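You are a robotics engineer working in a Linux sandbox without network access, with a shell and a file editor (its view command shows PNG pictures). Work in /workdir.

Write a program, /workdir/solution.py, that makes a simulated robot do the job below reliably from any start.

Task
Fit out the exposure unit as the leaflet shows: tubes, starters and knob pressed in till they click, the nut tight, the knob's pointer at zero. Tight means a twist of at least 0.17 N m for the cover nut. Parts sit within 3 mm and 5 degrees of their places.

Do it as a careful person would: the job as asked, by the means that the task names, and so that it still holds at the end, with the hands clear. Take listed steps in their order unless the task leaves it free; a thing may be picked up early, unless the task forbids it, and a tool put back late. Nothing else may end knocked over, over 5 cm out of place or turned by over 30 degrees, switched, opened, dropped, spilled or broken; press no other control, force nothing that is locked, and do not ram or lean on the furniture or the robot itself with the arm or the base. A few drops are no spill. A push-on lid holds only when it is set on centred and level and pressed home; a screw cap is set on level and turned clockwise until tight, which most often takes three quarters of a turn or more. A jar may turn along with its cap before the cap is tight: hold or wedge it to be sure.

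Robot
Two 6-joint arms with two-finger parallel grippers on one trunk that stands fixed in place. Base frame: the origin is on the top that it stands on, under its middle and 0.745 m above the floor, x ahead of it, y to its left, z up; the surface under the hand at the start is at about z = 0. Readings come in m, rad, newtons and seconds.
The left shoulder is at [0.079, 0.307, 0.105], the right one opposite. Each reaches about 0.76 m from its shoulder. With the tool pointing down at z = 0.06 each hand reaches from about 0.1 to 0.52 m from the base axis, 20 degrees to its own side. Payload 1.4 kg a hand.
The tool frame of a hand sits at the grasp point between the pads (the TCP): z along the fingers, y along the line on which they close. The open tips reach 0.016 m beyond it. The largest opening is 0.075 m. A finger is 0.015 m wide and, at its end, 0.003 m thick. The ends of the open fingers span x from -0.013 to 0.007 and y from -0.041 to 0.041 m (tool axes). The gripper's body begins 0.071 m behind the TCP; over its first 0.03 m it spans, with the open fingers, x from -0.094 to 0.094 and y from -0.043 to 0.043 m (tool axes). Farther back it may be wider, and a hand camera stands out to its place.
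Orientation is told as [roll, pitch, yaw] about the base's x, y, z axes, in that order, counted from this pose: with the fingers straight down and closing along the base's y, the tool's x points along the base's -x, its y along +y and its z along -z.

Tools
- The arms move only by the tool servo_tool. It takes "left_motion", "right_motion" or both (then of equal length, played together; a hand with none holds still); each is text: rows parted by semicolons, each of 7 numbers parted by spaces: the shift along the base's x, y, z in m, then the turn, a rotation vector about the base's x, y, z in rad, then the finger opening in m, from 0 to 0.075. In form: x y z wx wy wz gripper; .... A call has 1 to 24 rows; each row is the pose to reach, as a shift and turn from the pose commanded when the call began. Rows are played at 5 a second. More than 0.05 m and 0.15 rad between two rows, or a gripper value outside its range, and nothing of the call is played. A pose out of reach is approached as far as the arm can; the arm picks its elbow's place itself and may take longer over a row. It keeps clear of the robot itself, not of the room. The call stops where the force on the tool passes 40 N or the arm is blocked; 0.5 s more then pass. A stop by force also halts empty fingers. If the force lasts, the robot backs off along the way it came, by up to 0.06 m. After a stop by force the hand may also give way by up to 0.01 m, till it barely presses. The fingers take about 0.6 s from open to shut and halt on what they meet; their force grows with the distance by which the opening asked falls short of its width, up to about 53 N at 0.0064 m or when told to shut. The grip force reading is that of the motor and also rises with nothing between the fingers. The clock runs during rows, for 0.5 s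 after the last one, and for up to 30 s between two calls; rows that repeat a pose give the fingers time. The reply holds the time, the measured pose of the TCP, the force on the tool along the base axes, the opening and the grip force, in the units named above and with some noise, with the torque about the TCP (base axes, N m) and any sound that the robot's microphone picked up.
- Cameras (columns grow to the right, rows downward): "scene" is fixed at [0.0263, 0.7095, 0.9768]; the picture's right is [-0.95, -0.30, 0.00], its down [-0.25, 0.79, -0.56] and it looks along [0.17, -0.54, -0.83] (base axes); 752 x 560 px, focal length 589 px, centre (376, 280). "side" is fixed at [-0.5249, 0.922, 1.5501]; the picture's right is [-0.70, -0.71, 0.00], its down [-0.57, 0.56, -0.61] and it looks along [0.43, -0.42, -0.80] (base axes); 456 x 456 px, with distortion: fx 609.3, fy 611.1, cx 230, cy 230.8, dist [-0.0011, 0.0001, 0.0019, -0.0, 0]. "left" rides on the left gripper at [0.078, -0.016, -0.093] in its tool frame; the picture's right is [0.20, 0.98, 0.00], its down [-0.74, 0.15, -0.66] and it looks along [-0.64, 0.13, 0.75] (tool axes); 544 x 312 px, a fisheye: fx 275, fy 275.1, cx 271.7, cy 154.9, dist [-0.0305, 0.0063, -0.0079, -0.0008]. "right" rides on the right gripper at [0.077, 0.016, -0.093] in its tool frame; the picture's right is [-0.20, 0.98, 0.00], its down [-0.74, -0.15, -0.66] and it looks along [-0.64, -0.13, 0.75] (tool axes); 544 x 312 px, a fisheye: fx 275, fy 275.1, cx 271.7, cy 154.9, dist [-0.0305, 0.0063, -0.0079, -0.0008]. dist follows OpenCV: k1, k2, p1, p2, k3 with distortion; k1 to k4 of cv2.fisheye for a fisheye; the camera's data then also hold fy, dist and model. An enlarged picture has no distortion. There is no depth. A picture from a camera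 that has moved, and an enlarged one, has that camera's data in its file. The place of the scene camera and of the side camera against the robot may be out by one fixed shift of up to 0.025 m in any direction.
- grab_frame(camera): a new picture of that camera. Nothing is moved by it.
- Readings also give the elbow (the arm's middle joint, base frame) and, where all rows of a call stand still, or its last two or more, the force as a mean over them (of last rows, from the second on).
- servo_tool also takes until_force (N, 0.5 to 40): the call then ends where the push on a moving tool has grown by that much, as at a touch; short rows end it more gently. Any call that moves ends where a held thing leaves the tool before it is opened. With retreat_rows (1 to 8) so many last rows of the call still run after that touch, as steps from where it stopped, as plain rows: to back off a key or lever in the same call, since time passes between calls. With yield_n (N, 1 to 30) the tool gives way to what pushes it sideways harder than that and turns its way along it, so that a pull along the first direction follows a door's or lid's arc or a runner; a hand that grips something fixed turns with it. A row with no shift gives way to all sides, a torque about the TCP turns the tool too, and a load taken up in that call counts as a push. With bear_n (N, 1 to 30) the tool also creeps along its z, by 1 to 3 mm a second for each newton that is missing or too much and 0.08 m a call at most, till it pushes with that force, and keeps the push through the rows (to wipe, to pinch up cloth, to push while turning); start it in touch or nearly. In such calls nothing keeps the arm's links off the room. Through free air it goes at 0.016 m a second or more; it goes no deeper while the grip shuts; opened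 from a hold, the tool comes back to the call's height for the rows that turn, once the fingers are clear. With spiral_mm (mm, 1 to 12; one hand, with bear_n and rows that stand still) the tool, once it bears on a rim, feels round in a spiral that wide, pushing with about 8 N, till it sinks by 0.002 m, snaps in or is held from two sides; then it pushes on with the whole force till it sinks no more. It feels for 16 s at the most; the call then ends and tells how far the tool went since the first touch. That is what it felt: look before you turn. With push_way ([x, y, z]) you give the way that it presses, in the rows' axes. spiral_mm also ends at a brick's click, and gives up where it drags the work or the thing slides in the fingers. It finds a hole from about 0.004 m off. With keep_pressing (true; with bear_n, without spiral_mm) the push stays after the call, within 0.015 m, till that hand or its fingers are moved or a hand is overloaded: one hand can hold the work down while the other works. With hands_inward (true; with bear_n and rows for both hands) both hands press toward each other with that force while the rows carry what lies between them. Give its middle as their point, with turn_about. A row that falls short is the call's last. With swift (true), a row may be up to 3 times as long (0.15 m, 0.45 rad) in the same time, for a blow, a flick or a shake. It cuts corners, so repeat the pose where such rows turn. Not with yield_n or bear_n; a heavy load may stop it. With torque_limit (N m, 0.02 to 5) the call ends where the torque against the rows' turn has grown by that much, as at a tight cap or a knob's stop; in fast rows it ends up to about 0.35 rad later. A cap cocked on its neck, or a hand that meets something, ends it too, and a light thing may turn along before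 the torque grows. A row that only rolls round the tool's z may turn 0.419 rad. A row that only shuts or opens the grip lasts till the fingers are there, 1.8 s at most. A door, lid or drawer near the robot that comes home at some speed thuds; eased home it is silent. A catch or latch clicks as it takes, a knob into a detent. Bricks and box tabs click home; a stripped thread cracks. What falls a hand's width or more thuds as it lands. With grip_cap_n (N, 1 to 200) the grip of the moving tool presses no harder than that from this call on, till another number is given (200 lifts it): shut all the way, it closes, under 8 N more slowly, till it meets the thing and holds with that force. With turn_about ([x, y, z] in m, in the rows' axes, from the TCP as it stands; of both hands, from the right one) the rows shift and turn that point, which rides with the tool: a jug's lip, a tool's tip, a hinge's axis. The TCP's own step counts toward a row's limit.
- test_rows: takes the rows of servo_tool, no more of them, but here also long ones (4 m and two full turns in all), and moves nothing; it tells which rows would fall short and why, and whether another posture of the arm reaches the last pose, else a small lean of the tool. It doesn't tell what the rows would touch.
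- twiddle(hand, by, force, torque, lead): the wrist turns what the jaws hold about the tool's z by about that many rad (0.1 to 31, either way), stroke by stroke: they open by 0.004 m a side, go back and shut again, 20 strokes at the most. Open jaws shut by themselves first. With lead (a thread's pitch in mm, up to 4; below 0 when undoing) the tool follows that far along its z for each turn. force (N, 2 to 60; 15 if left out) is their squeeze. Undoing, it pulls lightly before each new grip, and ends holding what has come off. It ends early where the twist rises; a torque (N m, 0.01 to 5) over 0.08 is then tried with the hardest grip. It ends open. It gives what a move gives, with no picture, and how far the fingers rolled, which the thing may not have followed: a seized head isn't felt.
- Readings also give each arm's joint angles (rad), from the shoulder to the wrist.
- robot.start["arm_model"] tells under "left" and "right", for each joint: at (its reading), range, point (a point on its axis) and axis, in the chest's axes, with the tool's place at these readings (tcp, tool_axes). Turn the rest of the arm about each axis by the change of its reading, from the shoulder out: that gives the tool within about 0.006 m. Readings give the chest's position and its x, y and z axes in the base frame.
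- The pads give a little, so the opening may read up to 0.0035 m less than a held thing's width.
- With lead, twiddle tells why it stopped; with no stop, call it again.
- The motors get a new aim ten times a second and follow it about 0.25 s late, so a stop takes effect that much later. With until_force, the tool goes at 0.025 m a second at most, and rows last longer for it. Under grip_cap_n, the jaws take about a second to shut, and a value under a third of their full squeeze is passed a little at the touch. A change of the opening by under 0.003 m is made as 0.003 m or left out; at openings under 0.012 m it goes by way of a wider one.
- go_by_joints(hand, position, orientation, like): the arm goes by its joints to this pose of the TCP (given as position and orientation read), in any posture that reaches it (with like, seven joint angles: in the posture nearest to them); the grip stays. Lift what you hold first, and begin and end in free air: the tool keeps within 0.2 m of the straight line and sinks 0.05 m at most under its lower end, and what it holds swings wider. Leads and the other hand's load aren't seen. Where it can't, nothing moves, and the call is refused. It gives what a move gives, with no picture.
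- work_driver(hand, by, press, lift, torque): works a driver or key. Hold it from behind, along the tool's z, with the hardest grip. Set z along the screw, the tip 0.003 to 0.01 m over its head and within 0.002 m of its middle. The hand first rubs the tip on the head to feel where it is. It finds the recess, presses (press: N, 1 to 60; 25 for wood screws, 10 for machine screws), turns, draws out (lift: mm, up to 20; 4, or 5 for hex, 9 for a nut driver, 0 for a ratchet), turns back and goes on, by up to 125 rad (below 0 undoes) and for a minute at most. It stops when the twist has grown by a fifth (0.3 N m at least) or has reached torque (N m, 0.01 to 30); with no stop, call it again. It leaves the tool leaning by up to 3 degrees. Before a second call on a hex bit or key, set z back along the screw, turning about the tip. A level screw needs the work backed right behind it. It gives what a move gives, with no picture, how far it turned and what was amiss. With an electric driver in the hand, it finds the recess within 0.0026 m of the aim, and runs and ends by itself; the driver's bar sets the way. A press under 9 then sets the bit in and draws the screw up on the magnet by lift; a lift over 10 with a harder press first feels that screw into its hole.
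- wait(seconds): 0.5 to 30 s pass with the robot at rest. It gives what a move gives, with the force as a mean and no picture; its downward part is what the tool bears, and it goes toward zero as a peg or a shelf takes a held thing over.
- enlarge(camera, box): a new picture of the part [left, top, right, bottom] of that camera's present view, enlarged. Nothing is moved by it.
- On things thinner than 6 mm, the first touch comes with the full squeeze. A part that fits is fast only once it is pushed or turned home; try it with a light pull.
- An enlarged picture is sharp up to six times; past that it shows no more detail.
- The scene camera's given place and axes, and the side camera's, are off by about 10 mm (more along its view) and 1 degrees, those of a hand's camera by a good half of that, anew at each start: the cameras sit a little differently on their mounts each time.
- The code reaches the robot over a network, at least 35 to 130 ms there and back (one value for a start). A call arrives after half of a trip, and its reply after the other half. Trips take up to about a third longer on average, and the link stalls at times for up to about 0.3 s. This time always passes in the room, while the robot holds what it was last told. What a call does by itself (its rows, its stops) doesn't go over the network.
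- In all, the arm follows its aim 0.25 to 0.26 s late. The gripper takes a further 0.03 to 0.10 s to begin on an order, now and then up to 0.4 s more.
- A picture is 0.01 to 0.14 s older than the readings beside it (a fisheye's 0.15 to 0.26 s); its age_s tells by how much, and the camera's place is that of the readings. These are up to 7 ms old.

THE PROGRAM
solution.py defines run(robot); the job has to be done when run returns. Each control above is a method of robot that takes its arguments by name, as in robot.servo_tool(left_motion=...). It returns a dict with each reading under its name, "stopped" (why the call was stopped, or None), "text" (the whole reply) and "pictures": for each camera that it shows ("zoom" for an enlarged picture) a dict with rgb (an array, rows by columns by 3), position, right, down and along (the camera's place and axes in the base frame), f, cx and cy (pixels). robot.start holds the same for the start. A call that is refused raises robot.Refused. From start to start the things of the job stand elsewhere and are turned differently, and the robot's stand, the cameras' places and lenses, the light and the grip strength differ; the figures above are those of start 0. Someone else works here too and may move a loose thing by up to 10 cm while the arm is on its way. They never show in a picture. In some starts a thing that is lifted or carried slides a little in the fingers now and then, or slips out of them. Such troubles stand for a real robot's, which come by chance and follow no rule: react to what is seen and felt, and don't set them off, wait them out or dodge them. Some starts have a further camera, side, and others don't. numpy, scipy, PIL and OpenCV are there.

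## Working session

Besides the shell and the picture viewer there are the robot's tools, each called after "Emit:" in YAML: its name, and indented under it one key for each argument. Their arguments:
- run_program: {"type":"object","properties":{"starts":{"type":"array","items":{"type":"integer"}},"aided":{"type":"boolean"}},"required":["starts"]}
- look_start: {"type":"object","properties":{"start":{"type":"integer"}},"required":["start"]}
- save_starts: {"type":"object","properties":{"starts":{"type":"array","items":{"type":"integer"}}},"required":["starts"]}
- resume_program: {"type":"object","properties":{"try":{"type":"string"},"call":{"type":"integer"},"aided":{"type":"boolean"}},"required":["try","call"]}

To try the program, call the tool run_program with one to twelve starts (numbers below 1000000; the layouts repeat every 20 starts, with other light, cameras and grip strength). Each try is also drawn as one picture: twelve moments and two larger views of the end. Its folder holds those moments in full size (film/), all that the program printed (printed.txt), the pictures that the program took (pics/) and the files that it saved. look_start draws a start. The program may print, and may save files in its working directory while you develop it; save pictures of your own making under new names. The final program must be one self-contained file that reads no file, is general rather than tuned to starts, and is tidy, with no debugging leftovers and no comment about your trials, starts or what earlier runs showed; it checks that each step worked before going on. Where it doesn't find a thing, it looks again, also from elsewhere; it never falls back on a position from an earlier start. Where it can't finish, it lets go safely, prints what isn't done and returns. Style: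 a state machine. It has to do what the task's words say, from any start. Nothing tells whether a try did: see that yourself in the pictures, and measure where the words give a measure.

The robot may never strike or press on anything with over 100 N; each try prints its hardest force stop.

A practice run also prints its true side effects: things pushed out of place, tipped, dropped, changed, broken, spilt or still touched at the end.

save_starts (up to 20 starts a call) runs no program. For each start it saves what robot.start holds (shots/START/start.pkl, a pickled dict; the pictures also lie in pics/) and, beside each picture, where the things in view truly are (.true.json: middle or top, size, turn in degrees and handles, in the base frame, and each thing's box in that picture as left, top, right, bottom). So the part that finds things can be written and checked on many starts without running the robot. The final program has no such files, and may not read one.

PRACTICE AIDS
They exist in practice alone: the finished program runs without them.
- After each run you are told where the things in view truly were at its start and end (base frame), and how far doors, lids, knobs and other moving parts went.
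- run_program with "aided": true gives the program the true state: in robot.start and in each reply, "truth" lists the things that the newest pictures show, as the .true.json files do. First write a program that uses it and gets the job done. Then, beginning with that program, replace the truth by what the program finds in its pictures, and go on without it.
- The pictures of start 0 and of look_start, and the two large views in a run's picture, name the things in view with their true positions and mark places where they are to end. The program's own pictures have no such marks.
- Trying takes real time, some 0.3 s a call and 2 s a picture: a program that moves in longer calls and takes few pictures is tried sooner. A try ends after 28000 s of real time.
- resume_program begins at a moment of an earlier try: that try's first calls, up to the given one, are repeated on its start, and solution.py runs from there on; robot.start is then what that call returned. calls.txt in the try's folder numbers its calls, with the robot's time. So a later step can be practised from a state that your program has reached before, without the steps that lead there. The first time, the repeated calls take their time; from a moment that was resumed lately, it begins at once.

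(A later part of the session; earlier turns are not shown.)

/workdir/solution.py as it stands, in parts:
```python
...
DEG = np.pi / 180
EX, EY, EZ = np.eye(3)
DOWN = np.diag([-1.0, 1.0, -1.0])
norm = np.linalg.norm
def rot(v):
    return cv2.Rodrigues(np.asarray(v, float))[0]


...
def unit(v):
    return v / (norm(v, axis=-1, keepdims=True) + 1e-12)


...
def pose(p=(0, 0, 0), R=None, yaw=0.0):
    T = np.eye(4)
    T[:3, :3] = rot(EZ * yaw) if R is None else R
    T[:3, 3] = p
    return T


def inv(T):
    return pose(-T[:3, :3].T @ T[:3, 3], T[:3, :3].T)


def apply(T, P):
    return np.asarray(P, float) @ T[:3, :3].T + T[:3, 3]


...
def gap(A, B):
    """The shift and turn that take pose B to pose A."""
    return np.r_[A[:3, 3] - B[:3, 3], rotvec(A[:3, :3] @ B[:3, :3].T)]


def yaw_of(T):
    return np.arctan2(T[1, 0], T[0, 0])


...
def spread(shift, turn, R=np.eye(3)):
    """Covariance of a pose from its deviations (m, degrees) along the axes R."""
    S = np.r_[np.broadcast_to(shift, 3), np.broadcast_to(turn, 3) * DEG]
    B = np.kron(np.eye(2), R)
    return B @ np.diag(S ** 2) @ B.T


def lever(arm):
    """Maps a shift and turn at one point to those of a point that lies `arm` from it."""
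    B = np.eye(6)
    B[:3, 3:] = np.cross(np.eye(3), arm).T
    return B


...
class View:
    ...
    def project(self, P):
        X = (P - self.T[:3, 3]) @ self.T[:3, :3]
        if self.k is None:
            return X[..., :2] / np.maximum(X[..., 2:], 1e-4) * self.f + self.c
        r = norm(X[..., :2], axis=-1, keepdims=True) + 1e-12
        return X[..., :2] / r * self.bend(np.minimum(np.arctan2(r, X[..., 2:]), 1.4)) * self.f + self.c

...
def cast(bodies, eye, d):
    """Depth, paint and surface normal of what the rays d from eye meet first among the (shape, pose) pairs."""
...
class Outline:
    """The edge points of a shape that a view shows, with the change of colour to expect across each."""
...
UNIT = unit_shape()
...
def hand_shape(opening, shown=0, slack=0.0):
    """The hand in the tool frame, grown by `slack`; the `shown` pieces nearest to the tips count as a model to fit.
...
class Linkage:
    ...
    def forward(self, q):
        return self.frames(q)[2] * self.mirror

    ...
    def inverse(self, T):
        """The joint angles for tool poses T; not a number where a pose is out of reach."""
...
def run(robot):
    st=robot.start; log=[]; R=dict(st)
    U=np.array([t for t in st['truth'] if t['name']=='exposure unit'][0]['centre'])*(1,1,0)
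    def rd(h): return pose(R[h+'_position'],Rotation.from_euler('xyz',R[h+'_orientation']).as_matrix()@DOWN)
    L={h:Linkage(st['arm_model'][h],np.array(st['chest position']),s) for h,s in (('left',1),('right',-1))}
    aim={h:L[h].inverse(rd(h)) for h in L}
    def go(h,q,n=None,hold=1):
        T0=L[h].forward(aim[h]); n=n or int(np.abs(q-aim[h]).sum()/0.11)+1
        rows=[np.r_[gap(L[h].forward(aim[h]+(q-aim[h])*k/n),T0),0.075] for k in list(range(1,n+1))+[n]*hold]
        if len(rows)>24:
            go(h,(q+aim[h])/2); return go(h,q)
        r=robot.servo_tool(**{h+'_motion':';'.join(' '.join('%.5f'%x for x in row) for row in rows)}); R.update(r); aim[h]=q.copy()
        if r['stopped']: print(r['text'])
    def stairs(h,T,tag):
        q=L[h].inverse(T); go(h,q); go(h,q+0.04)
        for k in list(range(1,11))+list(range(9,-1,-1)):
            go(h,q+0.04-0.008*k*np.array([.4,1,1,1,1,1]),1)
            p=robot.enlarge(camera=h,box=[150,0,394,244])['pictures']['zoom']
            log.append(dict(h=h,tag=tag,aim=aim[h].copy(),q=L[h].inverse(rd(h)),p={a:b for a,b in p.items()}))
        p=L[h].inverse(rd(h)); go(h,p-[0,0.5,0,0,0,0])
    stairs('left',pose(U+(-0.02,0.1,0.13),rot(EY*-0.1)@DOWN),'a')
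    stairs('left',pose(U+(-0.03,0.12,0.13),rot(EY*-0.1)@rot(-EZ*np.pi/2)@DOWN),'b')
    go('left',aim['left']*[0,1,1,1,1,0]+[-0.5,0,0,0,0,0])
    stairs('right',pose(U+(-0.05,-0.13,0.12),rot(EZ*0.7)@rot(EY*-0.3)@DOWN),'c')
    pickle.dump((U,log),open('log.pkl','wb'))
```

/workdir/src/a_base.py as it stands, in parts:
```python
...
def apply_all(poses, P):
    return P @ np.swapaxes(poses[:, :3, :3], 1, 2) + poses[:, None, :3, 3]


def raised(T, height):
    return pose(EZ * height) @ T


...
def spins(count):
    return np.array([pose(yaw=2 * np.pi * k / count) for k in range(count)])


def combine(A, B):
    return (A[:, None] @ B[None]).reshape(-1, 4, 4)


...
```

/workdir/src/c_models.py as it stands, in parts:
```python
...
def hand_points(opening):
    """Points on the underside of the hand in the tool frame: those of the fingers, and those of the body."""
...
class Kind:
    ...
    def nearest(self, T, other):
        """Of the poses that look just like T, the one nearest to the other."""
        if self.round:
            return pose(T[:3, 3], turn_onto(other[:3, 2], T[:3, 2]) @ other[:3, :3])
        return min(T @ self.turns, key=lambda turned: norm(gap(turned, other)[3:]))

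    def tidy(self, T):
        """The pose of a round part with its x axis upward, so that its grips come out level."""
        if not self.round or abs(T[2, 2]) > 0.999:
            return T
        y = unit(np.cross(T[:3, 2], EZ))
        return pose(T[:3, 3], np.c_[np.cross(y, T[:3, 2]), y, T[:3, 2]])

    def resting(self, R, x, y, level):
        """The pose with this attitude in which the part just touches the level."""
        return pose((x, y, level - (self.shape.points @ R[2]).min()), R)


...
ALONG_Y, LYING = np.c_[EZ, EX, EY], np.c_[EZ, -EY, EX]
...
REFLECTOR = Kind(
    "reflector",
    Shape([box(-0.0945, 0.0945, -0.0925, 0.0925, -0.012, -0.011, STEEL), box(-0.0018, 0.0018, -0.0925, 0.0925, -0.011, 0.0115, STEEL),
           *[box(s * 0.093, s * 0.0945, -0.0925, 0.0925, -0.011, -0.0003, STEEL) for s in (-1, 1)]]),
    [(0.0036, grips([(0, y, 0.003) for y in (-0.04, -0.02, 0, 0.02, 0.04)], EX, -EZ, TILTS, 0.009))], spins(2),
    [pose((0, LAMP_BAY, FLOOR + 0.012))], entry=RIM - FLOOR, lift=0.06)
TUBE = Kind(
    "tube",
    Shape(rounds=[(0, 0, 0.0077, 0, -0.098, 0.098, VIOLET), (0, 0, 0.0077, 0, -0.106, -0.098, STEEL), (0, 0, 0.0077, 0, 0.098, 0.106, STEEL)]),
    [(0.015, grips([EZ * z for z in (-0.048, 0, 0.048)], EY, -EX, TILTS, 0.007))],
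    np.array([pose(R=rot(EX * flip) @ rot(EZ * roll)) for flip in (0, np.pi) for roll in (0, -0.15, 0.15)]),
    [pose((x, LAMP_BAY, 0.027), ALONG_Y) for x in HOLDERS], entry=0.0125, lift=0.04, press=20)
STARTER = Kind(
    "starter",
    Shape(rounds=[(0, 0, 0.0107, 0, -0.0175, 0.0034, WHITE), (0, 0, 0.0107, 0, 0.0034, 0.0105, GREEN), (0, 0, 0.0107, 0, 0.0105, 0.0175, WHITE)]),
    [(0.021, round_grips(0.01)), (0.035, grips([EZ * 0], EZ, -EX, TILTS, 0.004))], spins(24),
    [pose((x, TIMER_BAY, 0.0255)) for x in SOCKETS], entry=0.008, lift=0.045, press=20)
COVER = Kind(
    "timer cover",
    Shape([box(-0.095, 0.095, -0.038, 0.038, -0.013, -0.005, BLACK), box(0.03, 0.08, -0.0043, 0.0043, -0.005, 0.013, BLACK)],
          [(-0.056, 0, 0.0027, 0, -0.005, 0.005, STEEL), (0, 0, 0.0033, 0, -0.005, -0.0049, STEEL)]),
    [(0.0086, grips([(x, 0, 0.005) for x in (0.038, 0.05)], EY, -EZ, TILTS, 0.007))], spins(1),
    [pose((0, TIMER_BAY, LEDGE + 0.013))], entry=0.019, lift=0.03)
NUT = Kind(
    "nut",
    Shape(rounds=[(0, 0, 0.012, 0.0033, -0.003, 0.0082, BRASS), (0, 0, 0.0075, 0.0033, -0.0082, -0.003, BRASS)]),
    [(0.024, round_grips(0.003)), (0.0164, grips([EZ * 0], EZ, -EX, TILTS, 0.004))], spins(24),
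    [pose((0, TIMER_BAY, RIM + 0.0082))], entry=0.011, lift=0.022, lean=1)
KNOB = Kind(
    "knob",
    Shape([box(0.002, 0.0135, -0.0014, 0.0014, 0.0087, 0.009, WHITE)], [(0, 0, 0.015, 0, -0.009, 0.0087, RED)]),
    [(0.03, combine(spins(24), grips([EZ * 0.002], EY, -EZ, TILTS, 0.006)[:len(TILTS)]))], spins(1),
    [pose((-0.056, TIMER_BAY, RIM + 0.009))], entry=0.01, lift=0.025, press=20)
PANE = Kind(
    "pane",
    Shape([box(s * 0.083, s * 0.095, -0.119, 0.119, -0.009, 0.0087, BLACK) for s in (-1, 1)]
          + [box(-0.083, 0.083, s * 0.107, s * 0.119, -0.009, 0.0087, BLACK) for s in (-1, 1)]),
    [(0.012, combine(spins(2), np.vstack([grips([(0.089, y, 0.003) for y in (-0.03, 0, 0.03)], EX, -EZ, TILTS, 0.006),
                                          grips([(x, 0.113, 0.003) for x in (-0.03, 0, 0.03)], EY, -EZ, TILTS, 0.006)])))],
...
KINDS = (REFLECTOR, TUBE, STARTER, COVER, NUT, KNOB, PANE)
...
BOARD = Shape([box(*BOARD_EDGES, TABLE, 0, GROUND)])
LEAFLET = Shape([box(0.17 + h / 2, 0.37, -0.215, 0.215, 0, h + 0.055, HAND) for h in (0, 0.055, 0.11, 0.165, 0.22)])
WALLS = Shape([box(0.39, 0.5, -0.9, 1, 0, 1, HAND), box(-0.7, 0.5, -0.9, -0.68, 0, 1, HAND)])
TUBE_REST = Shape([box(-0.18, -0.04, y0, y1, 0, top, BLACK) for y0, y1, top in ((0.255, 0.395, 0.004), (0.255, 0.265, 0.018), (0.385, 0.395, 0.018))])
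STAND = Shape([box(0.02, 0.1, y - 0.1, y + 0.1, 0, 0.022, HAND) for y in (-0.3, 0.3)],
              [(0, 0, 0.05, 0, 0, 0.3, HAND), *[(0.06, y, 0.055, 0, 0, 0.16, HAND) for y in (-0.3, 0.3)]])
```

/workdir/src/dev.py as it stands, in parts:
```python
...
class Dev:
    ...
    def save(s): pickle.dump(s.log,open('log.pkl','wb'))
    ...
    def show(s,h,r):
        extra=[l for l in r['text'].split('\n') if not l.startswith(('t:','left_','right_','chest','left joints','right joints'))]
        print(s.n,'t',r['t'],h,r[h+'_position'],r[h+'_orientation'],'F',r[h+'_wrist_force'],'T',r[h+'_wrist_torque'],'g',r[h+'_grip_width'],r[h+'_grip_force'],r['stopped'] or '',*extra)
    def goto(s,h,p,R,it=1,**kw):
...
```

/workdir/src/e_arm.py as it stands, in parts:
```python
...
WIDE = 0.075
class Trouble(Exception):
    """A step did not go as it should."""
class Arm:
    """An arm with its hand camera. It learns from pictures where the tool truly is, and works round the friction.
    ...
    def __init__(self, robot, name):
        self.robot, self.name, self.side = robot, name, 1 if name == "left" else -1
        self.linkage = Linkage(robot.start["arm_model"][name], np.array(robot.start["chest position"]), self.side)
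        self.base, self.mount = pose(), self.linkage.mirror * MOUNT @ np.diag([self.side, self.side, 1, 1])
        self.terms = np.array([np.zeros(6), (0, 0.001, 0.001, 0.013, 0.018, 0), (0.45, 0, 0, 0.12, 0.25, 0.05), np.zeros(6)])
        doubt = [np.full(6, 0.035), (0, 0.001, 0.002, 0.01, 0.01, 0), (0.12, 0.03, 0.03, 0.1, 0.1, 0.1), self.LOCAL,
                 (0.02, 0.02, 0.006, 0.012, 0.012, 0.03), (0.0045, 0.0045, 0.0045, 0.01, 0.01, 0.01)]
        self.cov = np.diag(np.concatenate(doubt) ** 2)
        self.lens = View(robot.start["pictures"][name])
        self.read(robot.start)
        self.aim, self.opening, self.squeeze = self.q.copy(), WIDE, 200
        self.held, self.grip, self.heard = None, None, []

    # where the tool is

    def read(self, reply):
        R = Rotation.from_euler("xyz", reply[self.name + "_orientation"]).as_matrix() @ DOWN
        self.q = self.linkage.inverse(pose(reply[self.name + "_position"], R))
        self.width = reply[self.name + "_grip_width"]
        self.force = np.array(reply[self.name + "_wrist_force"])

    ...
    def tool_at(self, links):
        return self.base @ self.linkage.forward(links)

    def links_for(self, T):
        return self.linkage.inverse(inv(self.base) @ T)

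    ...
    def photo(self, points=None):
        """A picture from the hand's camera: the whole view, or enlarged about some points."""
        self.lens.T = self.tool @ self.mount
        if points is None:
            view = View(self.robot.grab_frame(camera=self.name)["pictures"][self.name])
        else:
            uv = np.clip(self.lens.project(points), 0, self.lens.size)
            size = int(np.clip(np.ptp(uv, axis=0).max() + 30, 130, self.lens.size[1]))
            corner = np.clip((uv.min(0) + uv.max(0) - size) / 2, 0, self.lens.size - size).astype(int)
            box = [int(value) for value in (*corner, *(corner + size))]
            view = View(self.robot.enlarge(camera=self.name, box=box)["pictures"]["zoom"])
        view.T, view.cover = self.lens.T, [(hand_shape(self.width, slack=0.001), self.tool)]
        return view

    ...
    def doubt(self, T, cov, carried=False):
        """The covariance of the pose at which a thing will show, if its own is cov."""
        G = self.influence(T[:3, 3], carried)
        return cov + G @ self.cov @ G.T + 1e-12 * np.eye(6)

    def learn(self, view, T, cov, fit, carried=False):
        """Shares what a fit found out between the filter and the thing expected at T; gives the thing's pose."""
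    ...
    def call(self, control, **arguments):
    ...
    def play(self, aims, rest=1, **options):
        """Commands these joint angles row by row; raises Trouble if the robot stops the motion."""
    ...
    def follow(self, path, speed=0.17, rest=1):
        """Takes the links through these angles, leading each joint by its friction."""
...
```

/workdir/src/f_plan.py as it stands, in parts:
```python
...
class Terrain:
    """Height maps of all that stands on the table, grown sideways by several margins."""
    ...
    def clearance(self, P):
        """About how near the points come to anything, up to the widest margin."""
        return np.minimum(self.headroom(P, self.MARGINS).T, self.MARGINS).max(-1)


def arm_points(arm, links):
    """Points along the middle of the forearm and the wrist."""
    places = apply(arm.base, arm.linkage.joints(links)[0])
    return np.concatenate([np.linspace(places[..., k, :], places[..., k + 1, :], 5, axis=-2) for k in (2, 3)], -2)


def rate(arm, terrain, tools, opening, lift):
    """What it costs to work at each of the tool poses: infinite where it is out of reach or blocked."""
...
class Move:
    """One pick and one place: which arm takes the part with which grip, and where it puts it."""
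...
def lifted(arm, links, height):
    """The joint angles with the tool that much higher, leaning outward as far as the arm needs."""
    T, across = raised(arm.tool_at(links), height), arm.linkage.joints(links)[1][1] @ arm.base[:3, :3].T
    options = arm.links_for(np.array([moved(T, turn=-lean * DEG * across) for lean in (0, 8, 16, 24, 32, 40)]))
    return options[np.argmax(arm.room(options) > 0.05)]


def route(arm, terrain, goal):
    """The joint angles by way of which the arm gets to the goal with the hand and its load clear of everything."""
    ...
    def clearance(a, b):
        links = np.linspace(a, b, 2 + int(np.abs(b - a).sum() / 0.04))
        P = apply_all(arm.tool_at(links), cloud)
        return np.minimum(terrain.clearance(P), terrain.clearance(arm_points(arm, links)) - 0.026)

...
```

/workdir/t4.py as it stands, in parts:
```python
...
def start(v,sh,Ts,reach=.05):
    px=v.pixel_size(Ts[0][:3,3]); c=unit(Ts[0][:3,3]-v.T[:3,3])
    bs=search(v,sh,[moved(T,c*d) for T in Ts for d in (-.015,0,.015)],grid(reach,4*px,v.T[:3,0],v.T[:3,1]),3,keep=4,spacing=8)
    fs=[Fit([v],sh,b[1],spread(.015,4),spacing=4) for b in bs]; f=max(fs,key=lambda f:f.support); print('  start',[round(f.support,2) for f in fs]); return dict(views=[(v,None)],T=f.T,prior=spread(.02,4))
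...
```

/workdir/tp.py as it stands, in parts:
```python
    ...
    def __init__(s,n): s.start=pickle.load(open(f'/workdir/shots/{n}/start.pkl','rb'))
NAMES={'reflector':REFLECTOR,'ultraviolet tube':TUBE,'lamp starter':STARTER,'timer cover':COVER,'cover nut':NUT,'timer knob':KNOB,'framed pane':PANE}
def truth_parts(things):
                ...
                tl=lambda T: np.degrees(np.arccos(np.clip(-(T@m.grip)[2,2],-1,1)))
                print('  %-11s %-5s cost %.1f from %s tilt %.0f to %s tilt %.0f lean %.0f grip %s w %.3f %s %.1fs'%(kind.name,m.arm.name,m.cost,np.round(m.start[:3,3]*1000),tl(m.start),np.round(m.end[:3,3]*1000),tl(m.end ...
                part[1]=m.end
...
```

```bash
cd /workdir && cat > src/g_skills.py <<'E'
# ---------------------------------------------------------------- handling

SURE, KNOWN = 0.45, np.zeros((6, 6))
SIGHT = unit(np.array([0, -0.25, 1]))
ATTITUDES = combine(spins(24), np.array([pose(R=DOWN @ rot((a * DEG, b * DEG, 0))) for a in range(-30, 31, 15) for b in range(-30, 31, 15)]))


class Part:
    """A part as far as it is known: its pose, the covariance of that, and its seat once it is in."""

    def __init__(self, kind, T, cov):
        self.kind, self.T, self.cov, self.seat = kind, T, cov, None


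class Bench:
    """The two arms, the parts, and the skills to look at them and to move them."""

    def __init__(self, robot):
        self.robot, self.parts = robot, []
        self.arms = [Arm(robot, "left"), Arm(robot, "right")]

    # getting about

    def bodies(self, without=None):
        return [(TUBE_REST, pose()), *[(part.kind.shape, part.T) for part in self.parts if part is not without]]

    def other(self, arm):
        return self.arms[arm is self.arms[0]]

    def terrain(self, arm, without=None):
        """What this arm has to keep clear of while the other one is parked."""
        other = self.other(arm)
        fixed = [(shape, pose()) for shape in (UNIT, BOARD, LEAFLET, WALLS)] + [(STAND, arm.base)]
        pieces = [apply(T, P) for shape, T in fixed + self.bodies(without) for P in shape.pieces]
        limbs = (arm_points(other, other.parked)[:, None] + 0.045 * np.r_[np.eye(3), -np.eye(3)]).reshape(-1, 3)
        return Terrain(pieces + [np.vstack([apply(other.tool_at(other.parked), hand_points(WIDE)[1]), limbs])])

    def travel(self, arm, goal):
        """Takes the arm to these joint angles, with the other one out of the way."""
        for mover, target in ((self.other(arm), self.other(arm).parked), (arm, goal)):
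            if np.abs(mover.links - target).max() > (0.003 if mover is arm else 0.1):
                for links in route(mover, self.terrain(mover, mover.held), target):
                    mover.follow([links], 0.12 if mover.held else 0.18)

    def viewpoint(self, arm, target, distance, roll=None):
        """Joint angles with which the hand's camera has a free, steep view of the target; None if there are none."""
        tools = np.concatenate([ATTITUDES] * 3)
        reach = distance * np.repeat((1, 0.85, 1.25), len(ATTITUDES))
        tools[:, :3, 3] = target - np.einsum("nij,nj->ni", tools[:, :3, :3], apply(arm.mount, reach[:, None] * SIGHT))
        terrain, links, eyes = self.terrain(arm), arm.links_for(tools), (tools @ arm.mount)[:, :3, 3]
        cost = rate(arm, terrain, tools, WIDE, 0) + 3 * np.abs(np.log(reach / distance)) - 3 * unit(eyes - target)[:, 2]
        cost += np.interp(terrain.clearance(apply_all(tools, hand_points(WIDE)[0][::9])), (0.02, 0.05), (2, 0), left=np.inf)
        cost += 0.15 * np.abs(links - arm.links).sum(1) + (0 if roll is None else 2 * np.abs(links[:, 5] - roll))
        for k in np.argsort(cost)[:60]:
            free = cast([(UNIT, pose())], eyes[k], unit(target - eyes[k])[None])[0][0] > reach[k] - 0.02
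            if np.isfinite(cost[k]) and free:
                return links[k]
        return None

    # looking

    def see(self, arm, view, shape, T, cov, others, carried=False):
        """The pose of a shape that is expected at T, or None if the view does not show it there."""
        fit = locate(view, shape, T, arm.doubt(T, cov, carried), others)
        return arm.learn(view, T, cov, fit, carried) if fit.support > SURE and fit.points >= 12 else None

    def see_fingers(self, arm):
        """Finds out how the camera sits on the hand."""
        shape = hand_shape(arm.width, shown=2)
        view = arm.photo(apply(arm.tool, [(0, side * (arm.width / 2 + 0.012), z) for side in (-1, 1) for z in (-0.03, 0.025)]))
        view.cover = []
        return self.see(arm, view, shape, arm.tool, KNOWN, [], carried=True) is not None

    def see_unit(self, arm, view):
        held = [(arm.held.kind.shape, arm.tool @ arm.grip)] if arm.held else []
        return self.see(arm, view, UNIT, pose(), KNOWN, self.bodies(arm.held) + held) is not None

    def see_part(self, arm, part):
        view = arm.photo(apply(part.T, part.kind.shape.points * (1 + 0.012 / part.kind.radius)))
        T = self.see(arm, view, part.kind.shape, part.T, part.cov, [(UNIT, pose()), *self.bodies(part)])
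        if T is not None:
            part.T, part.cov = T, spread((0.0015, 0.0015, 0.0007), (1, 1, 2))
        return T is not None

    def see_held(self, arm, view):
        """Finds out how the part sits in the fingers."""
        part, T = arm.held, arm.tool @ arm.grip
        about = lever(T[:3, 3] - arm.tool[:3, 3])
        cov = about @ spread((0.0012, 0.0003, 0.0008), (1.5, 3, 3), arm.tool[:3, :3]) @ about.T
        T = self.see(arm, view, part.kind.shape, T, cov, [(UNIT, pose()), *self.bodies(part)], carried=True)
        if T is not None:
            arm.grip = inv(arm.tool) @ T
        return T is not None

    # moving parts

    def take(self, part, move):
        arm, kind = move.arm, part.kind

        def tool(height):
            return raised(kind.nearest(part.T, move.start) @ move.grip, height)

        self.travel(arm, arm.links_for(tool(0.05)))
        arm.set_fingers(move.width + SPARE)
        for height in (0.02, 0.0):
            if not self.see_part(arm, part):
                raise Trouble(f"the {kind.name} is not where it was")
            arm.slide(tool(height))
        arm.home_in(tool(0), apply(tool(0), EZ * 0.01), np.array([0.001, 0.001, 0.0008, 0.03, 0.03, 0.03]))
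        off = gap(inv(tool(0)) @ arm.tool, pose()) * (1, 0, 1, 0, 1, 0)
        arm.set_fingers(0)
        if not -0.005 < arm.width - move.width < 0.003:
            raise Trouble(f"the fingers missed the {kind.name}")
        arm.held, arm.grip = part, inv(move.grip @ pose(off[:3], rot(off[3:])))
        arm.slide(raised(arm.tool, 0.02))
        self.see_held(arm, arm.photo(apply(arm.tool @ arm.grip, kind.shape.points * 1.3)))

    def let_go(self, move):
        arm = move.arm
        arm.held.T, arm.held.cov, arm.held = arm.tool @ arm.grip, spread((0.003, 0.003, 0.0007), (1, 1, 4)), None
        arm.set_fingers(move.width + SPARE)
        arm.slide(raised(arm.tool, 0.04))
E
python3 - <<'E'
p='/workdir/src/e_arm.py'; s=open(p).read()
s=s.replace("""        self.held, self.grip, self.heard = None, None, []
""","""        self.held, self.grip, self.heard = None, None, []
        self.parked = self.linkage.inverse(pose((0.23, 0.3 * self.side, 0.17), DOWN)) - (self.side > 0) * 0.8 * np.eye(6)[0]
""")
open(p,'w').write(s)
E
cat > src/devtail.py <<'E'


# ======================= dev only
import pickle, time, traceback
from PIL import Image
np.set_printoptions(precision=4, suppress=True, linewidth=200)
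LOG = open('log.txt', 'w'); STATE = dict(n=0, k=0, truth=None, t=0)
def log(*a): print('[%d]' % STATE['n'], *a, file=LOG, flush=True)
def mm(v): return '(' + ' '.join('%.1f' % (x * 1000) for x in np.ravel(v)) + ')'
def e6(v): return mm(v[:3]) + '(' + ' '.join('%.1f' % (x / DEG) for x in v[3:]) + ')'
NAMES = {'reflector': REFLECTOR, 'ultraviolet tube': TUBE, 'lamp starter': STARTER, 'timer cover': COVER, 'cover nut': NUT, 'timer knob': KNOB, 'framed pane': PANE}
class Spy:
    def __init__(s, robot): s.robot = robot; s.start = robot.start; s.Refused = robot.Refused
    def __getattr__(s, name):
        def f(**kw):
            STATE['n'] += 1
            try: r = getattr(s.robot, name)(**kw)
            except s.robot.Refused as e: log('REFUSED', name, e); raise
            if r.get('truth'): STATE['truth'] = r['truth']
            STATE['t'] = r.get('t', STATE['t'])
            extra = [l for l in r['text'].split('\n') if l.strip() and not l.startswith(('t:', 'left_', 'right_', 'chest'))]
            if name not in ('enlarge', 'grab_frame') and (extra or r['stopped']): log('  TEXT', name, {k: v for k, v in kw.items() if 'motion' not in k}, r['stopped'], extra)
            return r
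        return f
def overlay(view, bodies, others=()):
    im = view.rgb.copy()
    for sh, T, col in bodies:
        o = Outline(view, sh, T, others, 4)
        for u, v in view.project(apply(T, o.P)): cv2.circle(im, (int(round(u)), int(round(v))), 0, col, -1)
    return im
_locate = locate
def locate(view, shape, T, cov, others=(), **kw):
    t0 = time.process_time(); fit = _locate(view, shape, T, cov, others, **kw)
    name = 'unit' if shape is UNIT else next((k.name.replace(' ', '') for k in KINDS if k.shape is shape), 'hand')
    STATE['k'] += 1; tag = 'f%04d_%03d_%s' % (STATE['n'], STATE['k'], name)
    log('  fit', tag, 'sup %.2f n %d' % (fit.support, fit.points), 'moved', e6(gap(fit.T, T)), 'prior', e6(np.sqrt(np.diag(cov))), 'post', e6(np.sqrt(np.diag(fit.cov))), '%.1fs' % (time.process_time() - t0))
    Image.fromarray(overlay(view, [(shape, fit.T, (255, 0, 255))], others)).save(tag + '.jpg', quality=88)
    return fit
_home = Arm.home_in
def home_in(self, T, point, tol, **kw):
    n0 = STATE['n']; e0 = lever(point - T[:3, 3]) @ gap(T, self.tool); w = _home(self, T, point, tol, **kw)
    log('  home', self.name, e6(e0), '->', e6(lever(point - T[:3, 3]) @ gap(T, self.tool)), 'in', STATE['n'] - n0); return w
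Arm.home_in = home_in
_slide = Arm.slide
def slide(self, T, *a, **kw):
    d = gap(T, self.tool); r = _slide(self, T, *a, **kw); log('  slide', self.name, e6(d), 'left', e6(gap(T, self.tool)), 'F', self.force); return r
Arm.slide = slide
_fingers = Arm.set_fingers
def set_fingers(self, *a, **kw):
    T = self.tool; r = _fingers(self, *a, **kw); log('  fingers', self.name, a, 'width %.4f' % self.width, r[self.name + '_grip_force'], 'moved', e6(gap(self.tool, T))); return r
Arm.set_fingers = set_fingers
def true_parts(things, U):
    out = []
    for t in things:
        k = NAMES.get(t['name'])
        if not k: continue
        c = np.array(t['centre']) - U; y = np.radians(t['yaw'])
        if k is TUBE: R = rot(EZ * y) @ LYING
        elif k in (STARTER, NUT) and t['tilt'] > 45: R = rot(EZ * (y - np.pi / 2)) @ LYING
        else: R = rot(EZ * (y + np.pi / 2))
        out.append(Part(k, pose(c, R), spread((0.003, 0.003, 0.0007), (1, 1, 4))))
    return out
def nearest_truth(part, T, U):
    c = [t for t in STATE['truth'] or [] if NAMES.get(t['name']) is part.kind]
    if not c: return 'no truth'
    t = min(c, key=lambda t: norm(np.array(t['centre']) - U - T[:3, 3]))
    return 'truth-est %s yaw %s tilt %s' % (mm(np.array(t['centre']) - U - T[:3, 3]), t['yaw'], t['tilt'])
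E
cat > expA.py <<'E'
def begin(robot):
    robot=Spy(robot); b=Bench(robot); th=robot.start['truth']
    U=np.array([t for t in th if t['name']=='exposure unit'][0]['centre'])*(1,1,0)+(0,0,0.009)
    b.U=U; b.parts=true_parts(th,U)
    for a in b.arms:
        a.base=pose(-U); a.follow([a.parked]); log('parked',a.name,a.links-a.parked)
    for a in b.arms:
        b.see_fingers(a)
        for roll,target in ((0,(0,0,0.03)),(1.3,(0,-0.08,0.03)),(-1.3,(0,-0.08,0.03))):
            q=b.viewpoint(a,np.array(target),0.24,roll); log('viewpoint',a.name,q)
            if q is None: continue
            b.travel(a,q); b.see_unit(a,a.photo()); b.see_fingers(a)
        log(a.name,'terms',a.terms[0],a.terms[1],'base',e6(gap(a.base,pose(-U))),'mount',mm(a.mount[:3,3]))
    return b
def plan(b,part):
    seats=[s for s in part.kind.seats if not any(p.seat is s for p in b.parts)]
    m=Move(b.arms,[b.terrain(a,part) for a in b.arms],part.kind,part.kind.tidy(part.T),seats)
    log('MOVE',part.kind.name,m.arm.name,'cost %.1f'%m.cost,mm(m.start[:3,3]),'->',mm(m.end[:3,3]),'grip',mm(m.grip[:3,3]),'z',(m.end@m.grip)[:3,2],'x',(m.end@m.grip)[:3,0],m.seat is not None)
    return m
def put_down(b,part,m):
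    a=m.arm; b.travel(a,a.links_for(raised(m.end,0.03)@inv(a.grip)))
    T=raised(m.end,0.001)@inv(a.grip); a.slide(T); a.home_in(T,m.end[:3,3],np.array([.004,.004,.001,.04,.04,.1]))
    b.let_go(m)
    if m.end[2,2]>.9: part.T=part.kind.resting(rot(EZ*yaw_of(m.end)),*m.end[:2,3],apply(m.end,part.kind.shape.points)[:,2].min())
def insert(b,part,m):
    a=m.arm;k=part.kind
    seat=raised(m.end,-k.drop)
    def now(): return a.tool@a.grip
    def tool(h): return raised(k.nearest(seat,now()),h)@inv(a.grip)
    def off(): return gap(now(),k.nearest(seat,now()))
    def sight():
        v=a.photo(np.vstack([apply(now(),k.shape.points),apply(seat,k.shape.points)+(0.03,0.03,0),apply(seat,k.shape.points)-(0.03,0.03,0)]))
        b.see_unit(a,v); b.see_held(a,v); log(' off',e6(off()),nearest_truth(part,now(),b.U))
    b.travel(a,a.links_for(raised(seat,k.lift)@inv(a.grip)))
    b.see_unit(a,a.photo()); sight()
    ang=0.0005/max(k.radius,0.025)
    a.slide(tool(k.entry+0.004))
    for _ in range(2):
        sight(); a.home_in(tool(k.entry+0.003),now()[:3,3],np.array([.0004,.0004,.0015,2*ang,2*ang,ang if not k.round or k is TUBE else .1]))
    sight()
    a.slide(tool(k.drop),0.02); log(' down',e6(off()),a.force)
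    if k.press or k is NUT:
        T0=a.linkage.forward(a.aim); n0=len(a.heard)
        for d in np.arange(1,13)*0.004:
            a.play([a.linkage.inverse(raised(T0,-d))]); log(' push',mm(d),e6(off()),'F',a.force,'lag',a.aim-a.q)
            if len(a.heard)>n0 and k is not TUBE or a.force[2]>(8 if k is NUT else 36): break
        sight()
        a.play([a.linkage.inverse(T0)]); log(' relax',e6(off()),'F',a.force)
    sight()
    if k is NUT:
        for i in range(2):
            r=a.call('twiddle',hand=a.name,by=12,lead=1.0,torque=0.22); log(' twiddle',e6(off()),r['text'])
        a.aim=a.q.copy()
    b.let_go(m); part.T=k.nearest(seat,part.T); part.seat=m.seat; part.cov=spread(.002,2)
    b.see_part(a,part); log(' RESULT',k.name,e6(gap(part.T,k.nearest(seat,part.T))),nearest_truth(part,seat,b.U))
def run(robot):
    b=begin(robot)
    for k in KINDS:
        for part in [p for p in b.parts if p.kind is k]:
            try:
                for _ in range(3):
                    m=plan(b,part); b.take(part,m)
                    if m.seat is not None: insert(b,part,m); break
                    put_down(b,part,m)
            except Trouble as e:
                log('TROUBLE',e); print('trouble',k.name,e)
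                for a in b.arms:
                    a.held=None; a.set_fingers(min(WIDE,a.width+0.012))
                    try: a.follow([lifted(a,a.links,0.04)])
                    except Trouble: pass
E
cat > build.sh <<'E'
#!/bin/sh
cd /workdir; : > solution.py
for f in src/[a-z]_*.py; do cat $f >> solution.py; printf '\n\n' >> solution.py; done
[ -n "$1" ] && cat src/devtail.py "$@" >> solution.py
python3 -c "compile(open('/workdir/solution.py').read(),'s','exec')" && wc -l solution.py
E
chmod +x build.sh; ./build.sh expA.py
```

```text
1264 solution.py
```

Emit:
run_program:
  starts: [9]
  aided: true

```text
start 9: the program ran to its end; ended at 521 s after 360 calls; force stops 0; side effects: none; picture: runs/008_start9/film.png
truly, at the start (base frame, m): reflector middle [0.503, -0.334, 0.021], turned -97.0 degrees; timer cover middle [0.44, -0.167, 0.022], turned -90.0 degrees; framed pane middle [0.506, 0.451, 0.018], turned -166.0 degrees; cover nut middle [0.203, -0.161, 0.017], turned 140.0 degrees; timer knob middle [0.241, -0.295, 0.018], turned -145.0 degrees; ultraviolet tube middle [0.216, 0.375, 0.028], turned -90.0 degrees; lamp starter middle [0.26, -0.161, 0.02], turned -169.0 degrees; ultraviolet tube middle [0.252, 0.375, 0.028], turned -90.0 degrees; lamp starter middle [0.337, -0.241, 0.02], turned -154.0 degrees; ultraviolet tube middle [0.288, 0.375, 0.028], turned -90.0 degrees; lamp starter middle [0.295, -0.333, 0.027], turned -90.0 degrees; ultraviolet tube middle [0.324, 0.375, 0.028], turned -90.0 degrees; lamp starter middle [0.26, -0.38, 0.02], turned 117.0 degrees; tube rest middle [0.27, 0.375, 0.018], turned -90.0 degrees; exposure unit middle [0.38, 0.05, 0.042], turned -90.0 degrees; exposure unit job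 board middle [0.47, 0.05, 0.005], turned -90.0 degrees
truly, at the end (base frame, m): reflector middle [0.399, 0.09, 0.053], turned -90.0 degrees; timer cover middle [0.38, -0.072, 0.069], turned -90.0 degrees; framed pane middle [0.505, 0.437, 0.018], turned -167.0 degrees; cover nut middle [0.203, -0.161, 0.017], turned 140.0 degrees; timer knob middle [0.241, -0.295, 0.018], turned -145.0 degrees; ultraviolet tube middle [0.351, 0.09, 0.037], turned 90.0 degrees; lamp starter middle [0.26, -0.159, 0.02], turned 103.0 degrees; ultraviolet tube middle [0.41, 0.088, 0.053], turned 90.0 degrees; lamp starter middle [0.336, -0.24, 0.02], turned 117.0 degrees; ultraviolet tube middle [0.425, 0.09, 0.058], turned 90.0 degrees; lamp starter middle [0.312, -0.072, 0.035], turned -71.0 degrees; ultraviolet tube middle [0.44, 0.09, 0.062], turned 90.0 degrees; lamp starter middle [0.258, -0.381, 0.02], turned -154.0 degrees; tube rest middle [0.272, 0.375, 0.018], turned -90.0 degrees; exposure unit job board middle [0.47, 0.05, 0.005], turned -90.0 degrees; exposure unit leaflet middle [0.651, 0.05, 0.142], turned -90.0 degrees
trouble tube the left arm was stopped: stopped in row 3 (left hand): the arm was blocked (hand on something outside); the commanded pose is now the measured one
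trouble tube the left arm was stopped: stopped in row 2 (left hand): the arm was blocked (hand on something outside); the commanded pose is now the measured one
trouble tube the left arm was stopped: stopped in row 2 (left hand): the arm was blocked (hand on something outside); the commanded pose is now the measured one
trouble starter the starter is not where it was
trouble starter the starter is not where it was
trouble starter the starter is not where it was
trouble nut no way was found to grip the nut
trouble knob no way was found to grip the knob
trouble pane the left arm has no free way
```

```bash
cd /workdir && sed -n 1,95p runs/008_start9/log.txt | cut -c1-230
```

```text
[1]   TEXT servo_tool {} None ["left joints allow a turn about the tool's z of: [0.175, -0.349]"]
[1] parked left [-0.003  -0.013   0.0062  0.0032  0.0078 -0.0054]
[2]   TEXT servo_tool {} None ["right joints allow a turn about the tool's z of: [0.175, -0.175]"]
[2] parked right [ 0.0007 -0.0124  0.0051  0.0099 -0.002   0.0031]
[3]   fit f0003_001_hand sup 0.72 n 150 moved (5.0 3.9 2.1)(0.5 -0.3 -0.8) prior (4.6 4.6 4.6)(0.6 0.6 0.6) post (0.1 0.1 0.3)(0.3 0.3 0.2) 0.7s
[3] viewpoint left [0.4901 0.2265 1.4833 1.1726 1.3033 0.0016]
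[4]   TEXT servo_tool {} None ["left joints allow a turn about the tool's z of: [2.094, -2.094]"]
[5]   fit f0005_002_unit sup 0.77 n 906 moved (1.3 9.8 -9.4)(2.8 0.5 -1.4) prior (28.1 28.7 19.8)(2.5 3.4 3.3) post (0.4 0.2 0.4)(0.3 0.3 0.2) 3.9s
[6]   fit f0006_003_hand sup 0.50 n 152 moved (0.1 -0.0 -0.0)(-0.1 -0.1 0.1) prior (0.1 0.2 0.3)(0.2 0.3 0.3) post (0.1 0.1 0.2)(0.2 0.2 0.2) 0.0s
[6] viewpoint left [0.5198 0.1459 1.7452 0.7975 1.1934 1.3825]
[7]   TEXT servo_tool {} None ["left joints allow a turn about the tool's z of: [3.491, -0.524]"]
[8]   fit f0008_004_unit sup 0.76 n 754 moved (-0.1 -1.8 0.6)(-0.3 -0.0 0.7) prior (2.2 1.7 1.3)(0.5 0.5 0.4) post (0.3 0.2 0.5)(0.2 0.3 0.1) 0.2s
[9]   fit f0009_005_hand sup 0.56 n 152 moved (-0.0 0.0 -0.0)(0.0 -0.1 -0.0) prior (0.1 0.1 0.2)(0.2 0.2 0.2) post (0.1 0.1 0.2)(0.1 0.2 0.1) 0.1s
[9] viewpoint left [ 1.0386  0.434   1.258   1.2506  1.8811 -1.3595]
[10]   TEXT servo_tool {} None ["left joints allow a turn about the tool's z of: [1.222, -2.967]"]
[11]   TEXT servo_tool {} None ["left joints allow a turn about the tool's z of: [0.524, -3.491]"]
[12]   fit f0012_006_unit sup 0.73 n 754 moved (1.6 -0.5 0.2)(0.2 0.1 -0.5) prior (3.2 2.7 2.8)(0.7 0.6 0.4) post (0.3 0.4 0.8)(0.3 0.4 0.2) 0.2s
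[13]   fit f0013_007_hand sup 0.57 n 152 moved (-0.0 -0.0 0.0)(-0.0 0.0 -0.0) prior (0.1 0.1 0.2)(0.2 0.2 0.1) post (0.1 0.1 0.2)(0.1 0.1 0.1) 0.1s
[13] left terms [-0.0104 -0.004  -0.0118 -0.0151 -0.0453  0.0156] [0.     0.0008 0.0009 0.0132 0.018  0.    ] base (-5.3 2.0 -2.1)(0.3 -0.1 0.4) mount (82.3 -16.1 -91.8)
[14]   fit f0014_008_hand sup 0.76 n 163 moved (-5.9 -2.6 3.8)(0.2 -0.0 0.2) prior (4.6 4.7 4.6)(0.6 0.6 0.6) post (0.1 0.1 0.3)(0.2 0.3 0.3) 0.8s
[14] viewpoint right [0.8476 0.4827 1.1092 1.2884 1.5869 0.0601]
[15]   TEXT servo_tool {} None ['left hand out of reach, approached as far as the arm can: row 24 (row 24: joint 4 at its end (1 is at the shoulder); short by 0.007 m and 0.07 rad)', "left joints allow a turn about the tool's z of
[16]   TEXT servo_tool {} None ["left joints allow a turn about the tool's z of: [0.0, 0.0]"]
[17]   TEXT servo_tool {} None ["right joints allow a turn about the tool's z of: [1.92, -2.094]"]
[18]   fit f0018_009_unit sup 0.72 n 788 moved (1.1 20.3 3.4)(2.7 -1.9 -0.7) prior (27.8 30.1 22.0)(3.1 2.9 3.3) post (0.5 0.3 0.5)(0.2 0.3 0.2) 4.9s
[19]   fit f0019_010_hand sup 0.57 n 153 moved (0.0 -0.0 0.0)(0.1 0.1 0.1) prior (0.1 0.2 0.3)(0.2 0.2 0.3) post (0.1 0.1 0.2)(0.2 0.2 0.2) 0.0s
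[19] viewpoint right [0.6357 0.2282 1.4786 1.1917 1.465  1.1769]
[20]   TEXT servo_tool {} None ["right joints allow a turn about the tool's z of: [0.698, -3.316]"]
[21]   fit f0021_011_unit sup 0.72 n 763 moved (0.2 0.4 1.4)(0.3 -0.3 -0.1) prior (3.0 1.9 2.6)(0.4 0.5 0.4) post (0.5 0.3 0.7)(0.2 0.3 0.2) 0.2s
[22]   fit f0022_012_hand sup 0.37 n 153 moved (0.0 -0.0 -0.0)(0.0 -0.0 0.0) prior (0.1 0.1 0.2)(0.1 0.2 0.2) post (0.1 0.1 0.2)(0.1 0.2 0.1) 0.1s
[22] viewpoint right [ 0.8065  0.1679  1.5559  1.1635  1.646  -1.2868]
[23]   TEXT servo_tool {} None ["right joints allow a turn about the tool's z of: [3.491, -0.698]"]
[24]   fit f0024_013_unit sup 0.71 n 715 moved (-1.9 -1.4 -0.7)(-0.5 -0.0 0.8) prior (1.7 1.6 1.4)(0.3 0.4 0.4) post (0.3 0.4 0.5)(0.2 0.3 0.1) 0.2s
[25]   fit f0025_014_hand sup 0.55 n 153 moved (-0.0 -0.0 0.0)(0.0 0.0 0.0) prior (0.1 0.1 0.2)(0.2 0.1 0.2) post (0.1 0.1 0.2)(0.1 0.1 0.1) 0.1s
[25] right terms [ 0.0021 -0.0066  0.0135  0.0504  0.0016  0.0033] [0.     0.0007 0.0012 0.0137 0.0188 0.    ] base (15.1 -7.0 2.7)(-0.2 0.1 0.7) mount (71.2 19.9 -89.0)
[25] MOVE reflector right cost 1.5 (123.0 -384.0 12.0) -> (0.0 41.0 18.0) grip (0.0 -21.9 9.7) z [ 0.      0.2756 -0.9613] x [ 0.     -0.9613 -0.2756] True
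[26]   TEXT servo_tool {} None ["right joints allow a turn about the tool's z of: [3.84, -0.349]"]
[27]   TEXT servo_tool {} None ["right joints allow a turn about the tool's z of: [3.84, -0.349]"]
[27]   fingers right (np.float64(0.0156),) width 0.0154 0.1 moved (0.2 1.2 0.7)(0.4 -0.2 0.2)
[28]   fit f0028_015_reflector sup 0.74 n 389 moved (2.4 -1.4 -0.1)(-1.5 -0.0 0.2) prior (4.7 4.7 3.6)(1.2 1.2 4.0) post (0.2 0.2 0.2)(0.2 0.2 0.2) 0.8s
[29]   TEXT servo_tool {} None ["right joints allow a turn about the tool's z of: [3.665, -0.349]"]
[29]   slide right (6.5 6.2 -31.9)(-0.9 -0.6 -0.0) left (-0.5 -2.8 -1.0)(-0.1 0.0 -0.8) F [ 0.3 -0.6  1. ]
[30]   fit f0030_016_reflector sup 0.67 n 335 moved (1.4 1.0 -0.2)(0.1 -0.1 0.0) prior (2.6 2.8 1.1)(1.1 1.1 2.0) post (0.2 0.3 0.2)(0.3 0.2 0.2) 0.1s
[31]   TEXT servo_tool {} None ["right joints allow a turn about the tool's z of: [3.665, -0.349]"]
[31]   slide right (0.8 -1.9 -21.3)(0.1 -0.1 -0.8) left (0.4 -1.0 -0.6)(0.2 0.1 -0.2) F [0.  0.9 0.9]
[32]   TEXT servo_tool {} None ["right joints allow a turn about the tool's z of: [3.665, -0.349]"]
[33]   TEXT servo_tool {} None ["right joints allow a turn about the tool's z of: [3.665, -0.349]"]
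[34]   TEXT servo_tool {} None ["right joints allow a turn about the tool's z of: [3.84, -0.349]"]
[35]   TEXT servo_tool {} None ["right joints allow a turn about the tool's z of: [3.84, -0.349]"]
[36]   TEXT servo_tool {} None ["right joints allow a turn about the tool's z of: [3.84, -0.349]"]
[37]   TEXT servo_tool {} None ["right joints allow a turn about the tool's z of: [3.84, -0.349]"]
[37]   home right (0.4 -1.0 -0.6)(0.2 0.1 -0.2) -> (0.7 -0.0 0.6)(-0.5 -0.3 -0.3) in 6
[38]   TEXT servo_tool {} None ["right joints allow a turn about the tool's z of: [3.84, -0.349]"]
[38]   fingers right (0,) width 0.0055 50.1 moved (-0.0 -0.4 0.1)(-0.1 0.0 0.0)
[39]   TEXT servo_tool {} None ["right joints allow a turn about the tool's z of: [3.84, -0.349]"]
[39]   slide right (0.0 0.0 20.0)(0.0 0.0 0.0) left (1.8 0.8 4.3)(0.5 -0.8 0.0) F [ 0.4 -0.2 -3. ]
[40]   fit f0040_017_reflector sup 0.69 n 307 moved (-0.1 -0.2 -0.1)(0.2 -0.1 -0.3) prior (1.1 1.3 1.4)(3.0 1.7 2.9) post (0.2 0.2 0.2)(0.2 0.1 0.2) 0.9s
[41]   TEXT servo_tool {} None ["right joints allow a turn about the tool's z of: [1.222, -0.349]"]
[42]   TEXT servo_tool {} None ["right joints allow a turn about the tool's z of: [2.793, -1.396]"]
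[43]   TEXT servo_tool {} None ["right joints allow a turn about the tool's z of: [2.793, -1.396]"]
[44]   fit f0044_018_unit sup 0.82 n 36 moved (0.4 1.3 -0.1)(0.1 -0.2 0.1) prior (1.7 1.4 1.4)(0.3 0.3 0.3) post (0.6 0.6 0.5)(0.2 0.2 0.2) 0.1s
[45]   fit f0045_019_unit sup 0.24 n 32 moved (0.3 0.2 -0.1)(0.0 0.0 -0.1) prior (0.6 0.6 0.5)(0.2 0.2 0.2) post (0.5 0.6 0.5)(0.2 0.2 0.2) 0.2s
[45]   fit f0045_020_reflector sup 0.67 n 310 moved (-0.0 0.1 0.3)(-0.4 0.2 -0.1) prior (1.1 1.3 1.4)(3.0 1.7 2.9) post (0.2 0.1 0.2)(0.2 0.1 0.1) 1.1s
[45]  off (0.3 -2.3 59.5)(-1.0 0.2 -0.4) truth-est (1.7 -0.7 2.5) yaw -90.0 tilt 0
[46]   TEXT servo_tool {} None ["right joints allow a turn about the tool's z of: [2.793, -1.396]"]
[46]   slide right (-0.2 2.1 -6.9)(1.0 -0.2 0.4) left (-0.3 2.6 11.7)(1.2 -1.5 0.2) F [ 3.8  5.4 -0.2]
[47]   fit f0047_021_unit sup 0.17 n 118 moved (-0.3 -0.5 -0.9)(-0.1 0.1 0.1) prior (0.9 0.8 0.8)(0.2 0.3 0.2) post (0.6 0.5 0.5)(0.2 0.2 0.2) 0.2s
[47]   fit f0047_022_reflector sup 0.71 n 308 moved (-0.3 -0.2 0.2)(0.4 0.2 0.3) prior (1.1 1.3 1.4)(3.0 1.7 2.9) post (0.2 0.1 0.2)(0.2 0.1 0.1) 1.0s
[47]  off (-0.2 -3.0 41.1)(-0.8 1.7 0.1) truth-est (1.2 -0.0 -0.1) yaw -89.0 tilt 1
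[48]   TEXT servo_tool {} None ["right joints allow a turn about the tool's z of: [2.793, -1.396]"]
[49]   TEXT servo_tool {} None ["right joints allow a turn about the tool's z of: [2.793, -1.396]"]
[50]   TEXT servo_tool {} None ["right joints allow a turn about the tool's z of: [2.793, -1.396]"]
[51]   TEXT servo_tool {} None ["right joints allow a turn about the tool's z of: [2.793, -1.396]"]
[52]   TEXT servo_tool {} None ["right joints allow a turn about the tool's z of: [2.793, -1.396]"]
[53]   TEXT servo_tool {} None ["right joints allow a turn about the tool's z of: [2.793, -1.396]"]
[54]   TEXT servo_tool {} None ["right joints allow a turn about the tool's z of: [2.793, -1.396]"]
[55]   TEXT servo_tool {} None ["right joints allow a turn about the tool's z of: [2.793, -1.396]"]
[55]   home right (0.5 3.1 10.9)(0.8 -1.7 -0.1) -> (-0.3 0.6 0.7)(0.0 0.5 -0.2) in 8
[56]   fit f0056_023_unit sup 0.79 n 51 moved (-0.8 0.1 0.4)(0.0 0.1 0.1) prior (1.1 1.0 0.8)(0.2 0.3 0.3) post (0.7 0.8 0.5)(0.2 0.2 0.2) 0.2s
[56]   fit f0056_024_reflector sup 0.69 n 308 moved (0.1 0.0 -0.1)(-0.4 -0.2 -0.2) prior (1.1 1.3 1.4)(3.0 1.7 2.9) post (0.2 0.1 0.2)(0.2 0.1 0.1) 0.9s
[56]  off (1.1 -0.7 50.8)(-0.4 -0.7 -0.1) truth-est (1.9 -1.3 -0.8) yaw -90.0 tilt 1
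[57]   TEXT servo_tool {} None ["right joints allow a turn about the tool's z of: [2.793, -1.396]"]
[58]   TEXT servo_tool {} None ["right joints allow a turn about the tool's z of: [2.793, -1.396]"]
[59]   TEXT servo_tool {} None ["right joints allow a turn about the tool's z of: [2.793, -1.396]"]
[60]   TEXT servo_tool {} None ["right joints allow a turn about the tool's z of: [2.793, -1.396]"]
[61]   TEXT servo_tool {} None ["right joints allow a turn about the tool's z of: [2.793, -1.396]"]
[62]   TEXT servo_tool {} None ["right joints allow a turn about the tool's z of: [2.793, -1.396]"]
[63]   TEXT servo_tool {} None ["right joints allow a turn about the tool's z of: [2.793, -1.396]"]
[64]   TEXT servo_tool {} None ["right joints allow a turn about the tool's z of: [2.793, -1.396]"]
[64]   home right (-1.1 0.7 1.2)(0.4 0.7 0.1) -> (-0.8 -0.3 0.7)(0.1 0.6 -0.3) in 8
[65]   fit f0065_025_unit sup 0.87 n 50 moved (-0.3 -0.0 0.0)(-0.0 0.0 0.0) prior (0.9 0.8 0.6)(0.2 0.2 0.3) post (0.8 0.7 0.5)(0.2 0.2 0.2) 0.2s
[65]   fit f0065_026_reflector sup 0.70 n 309 moved (0.0 0.0 0.0)(0.1 0.0 0.0) prior (1.1 1.3 1.4)(3.0 1.7 2.9) post (0.2 0.1 0.2)(0.2 0.1 0.1) 0.9s
[65]  off (1.1 0.4 51.3)(0.1 -0.7 0.3) truth-est (0.9 -1.4 -0.3) yaw -89.0 tilt 1
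[66]   TEXT servo_tool {} None ["right joints allow a turn about the tool's z of: [2.793, -1.396]"]
[66]   slide right (-1.1 -0.4 -51.3)(-0.1 0.7 -0.3) left (-3.0 -2.2 -33.8)(-1.6 3.6 0.1) F [-1.8  0.3 14.3]
```

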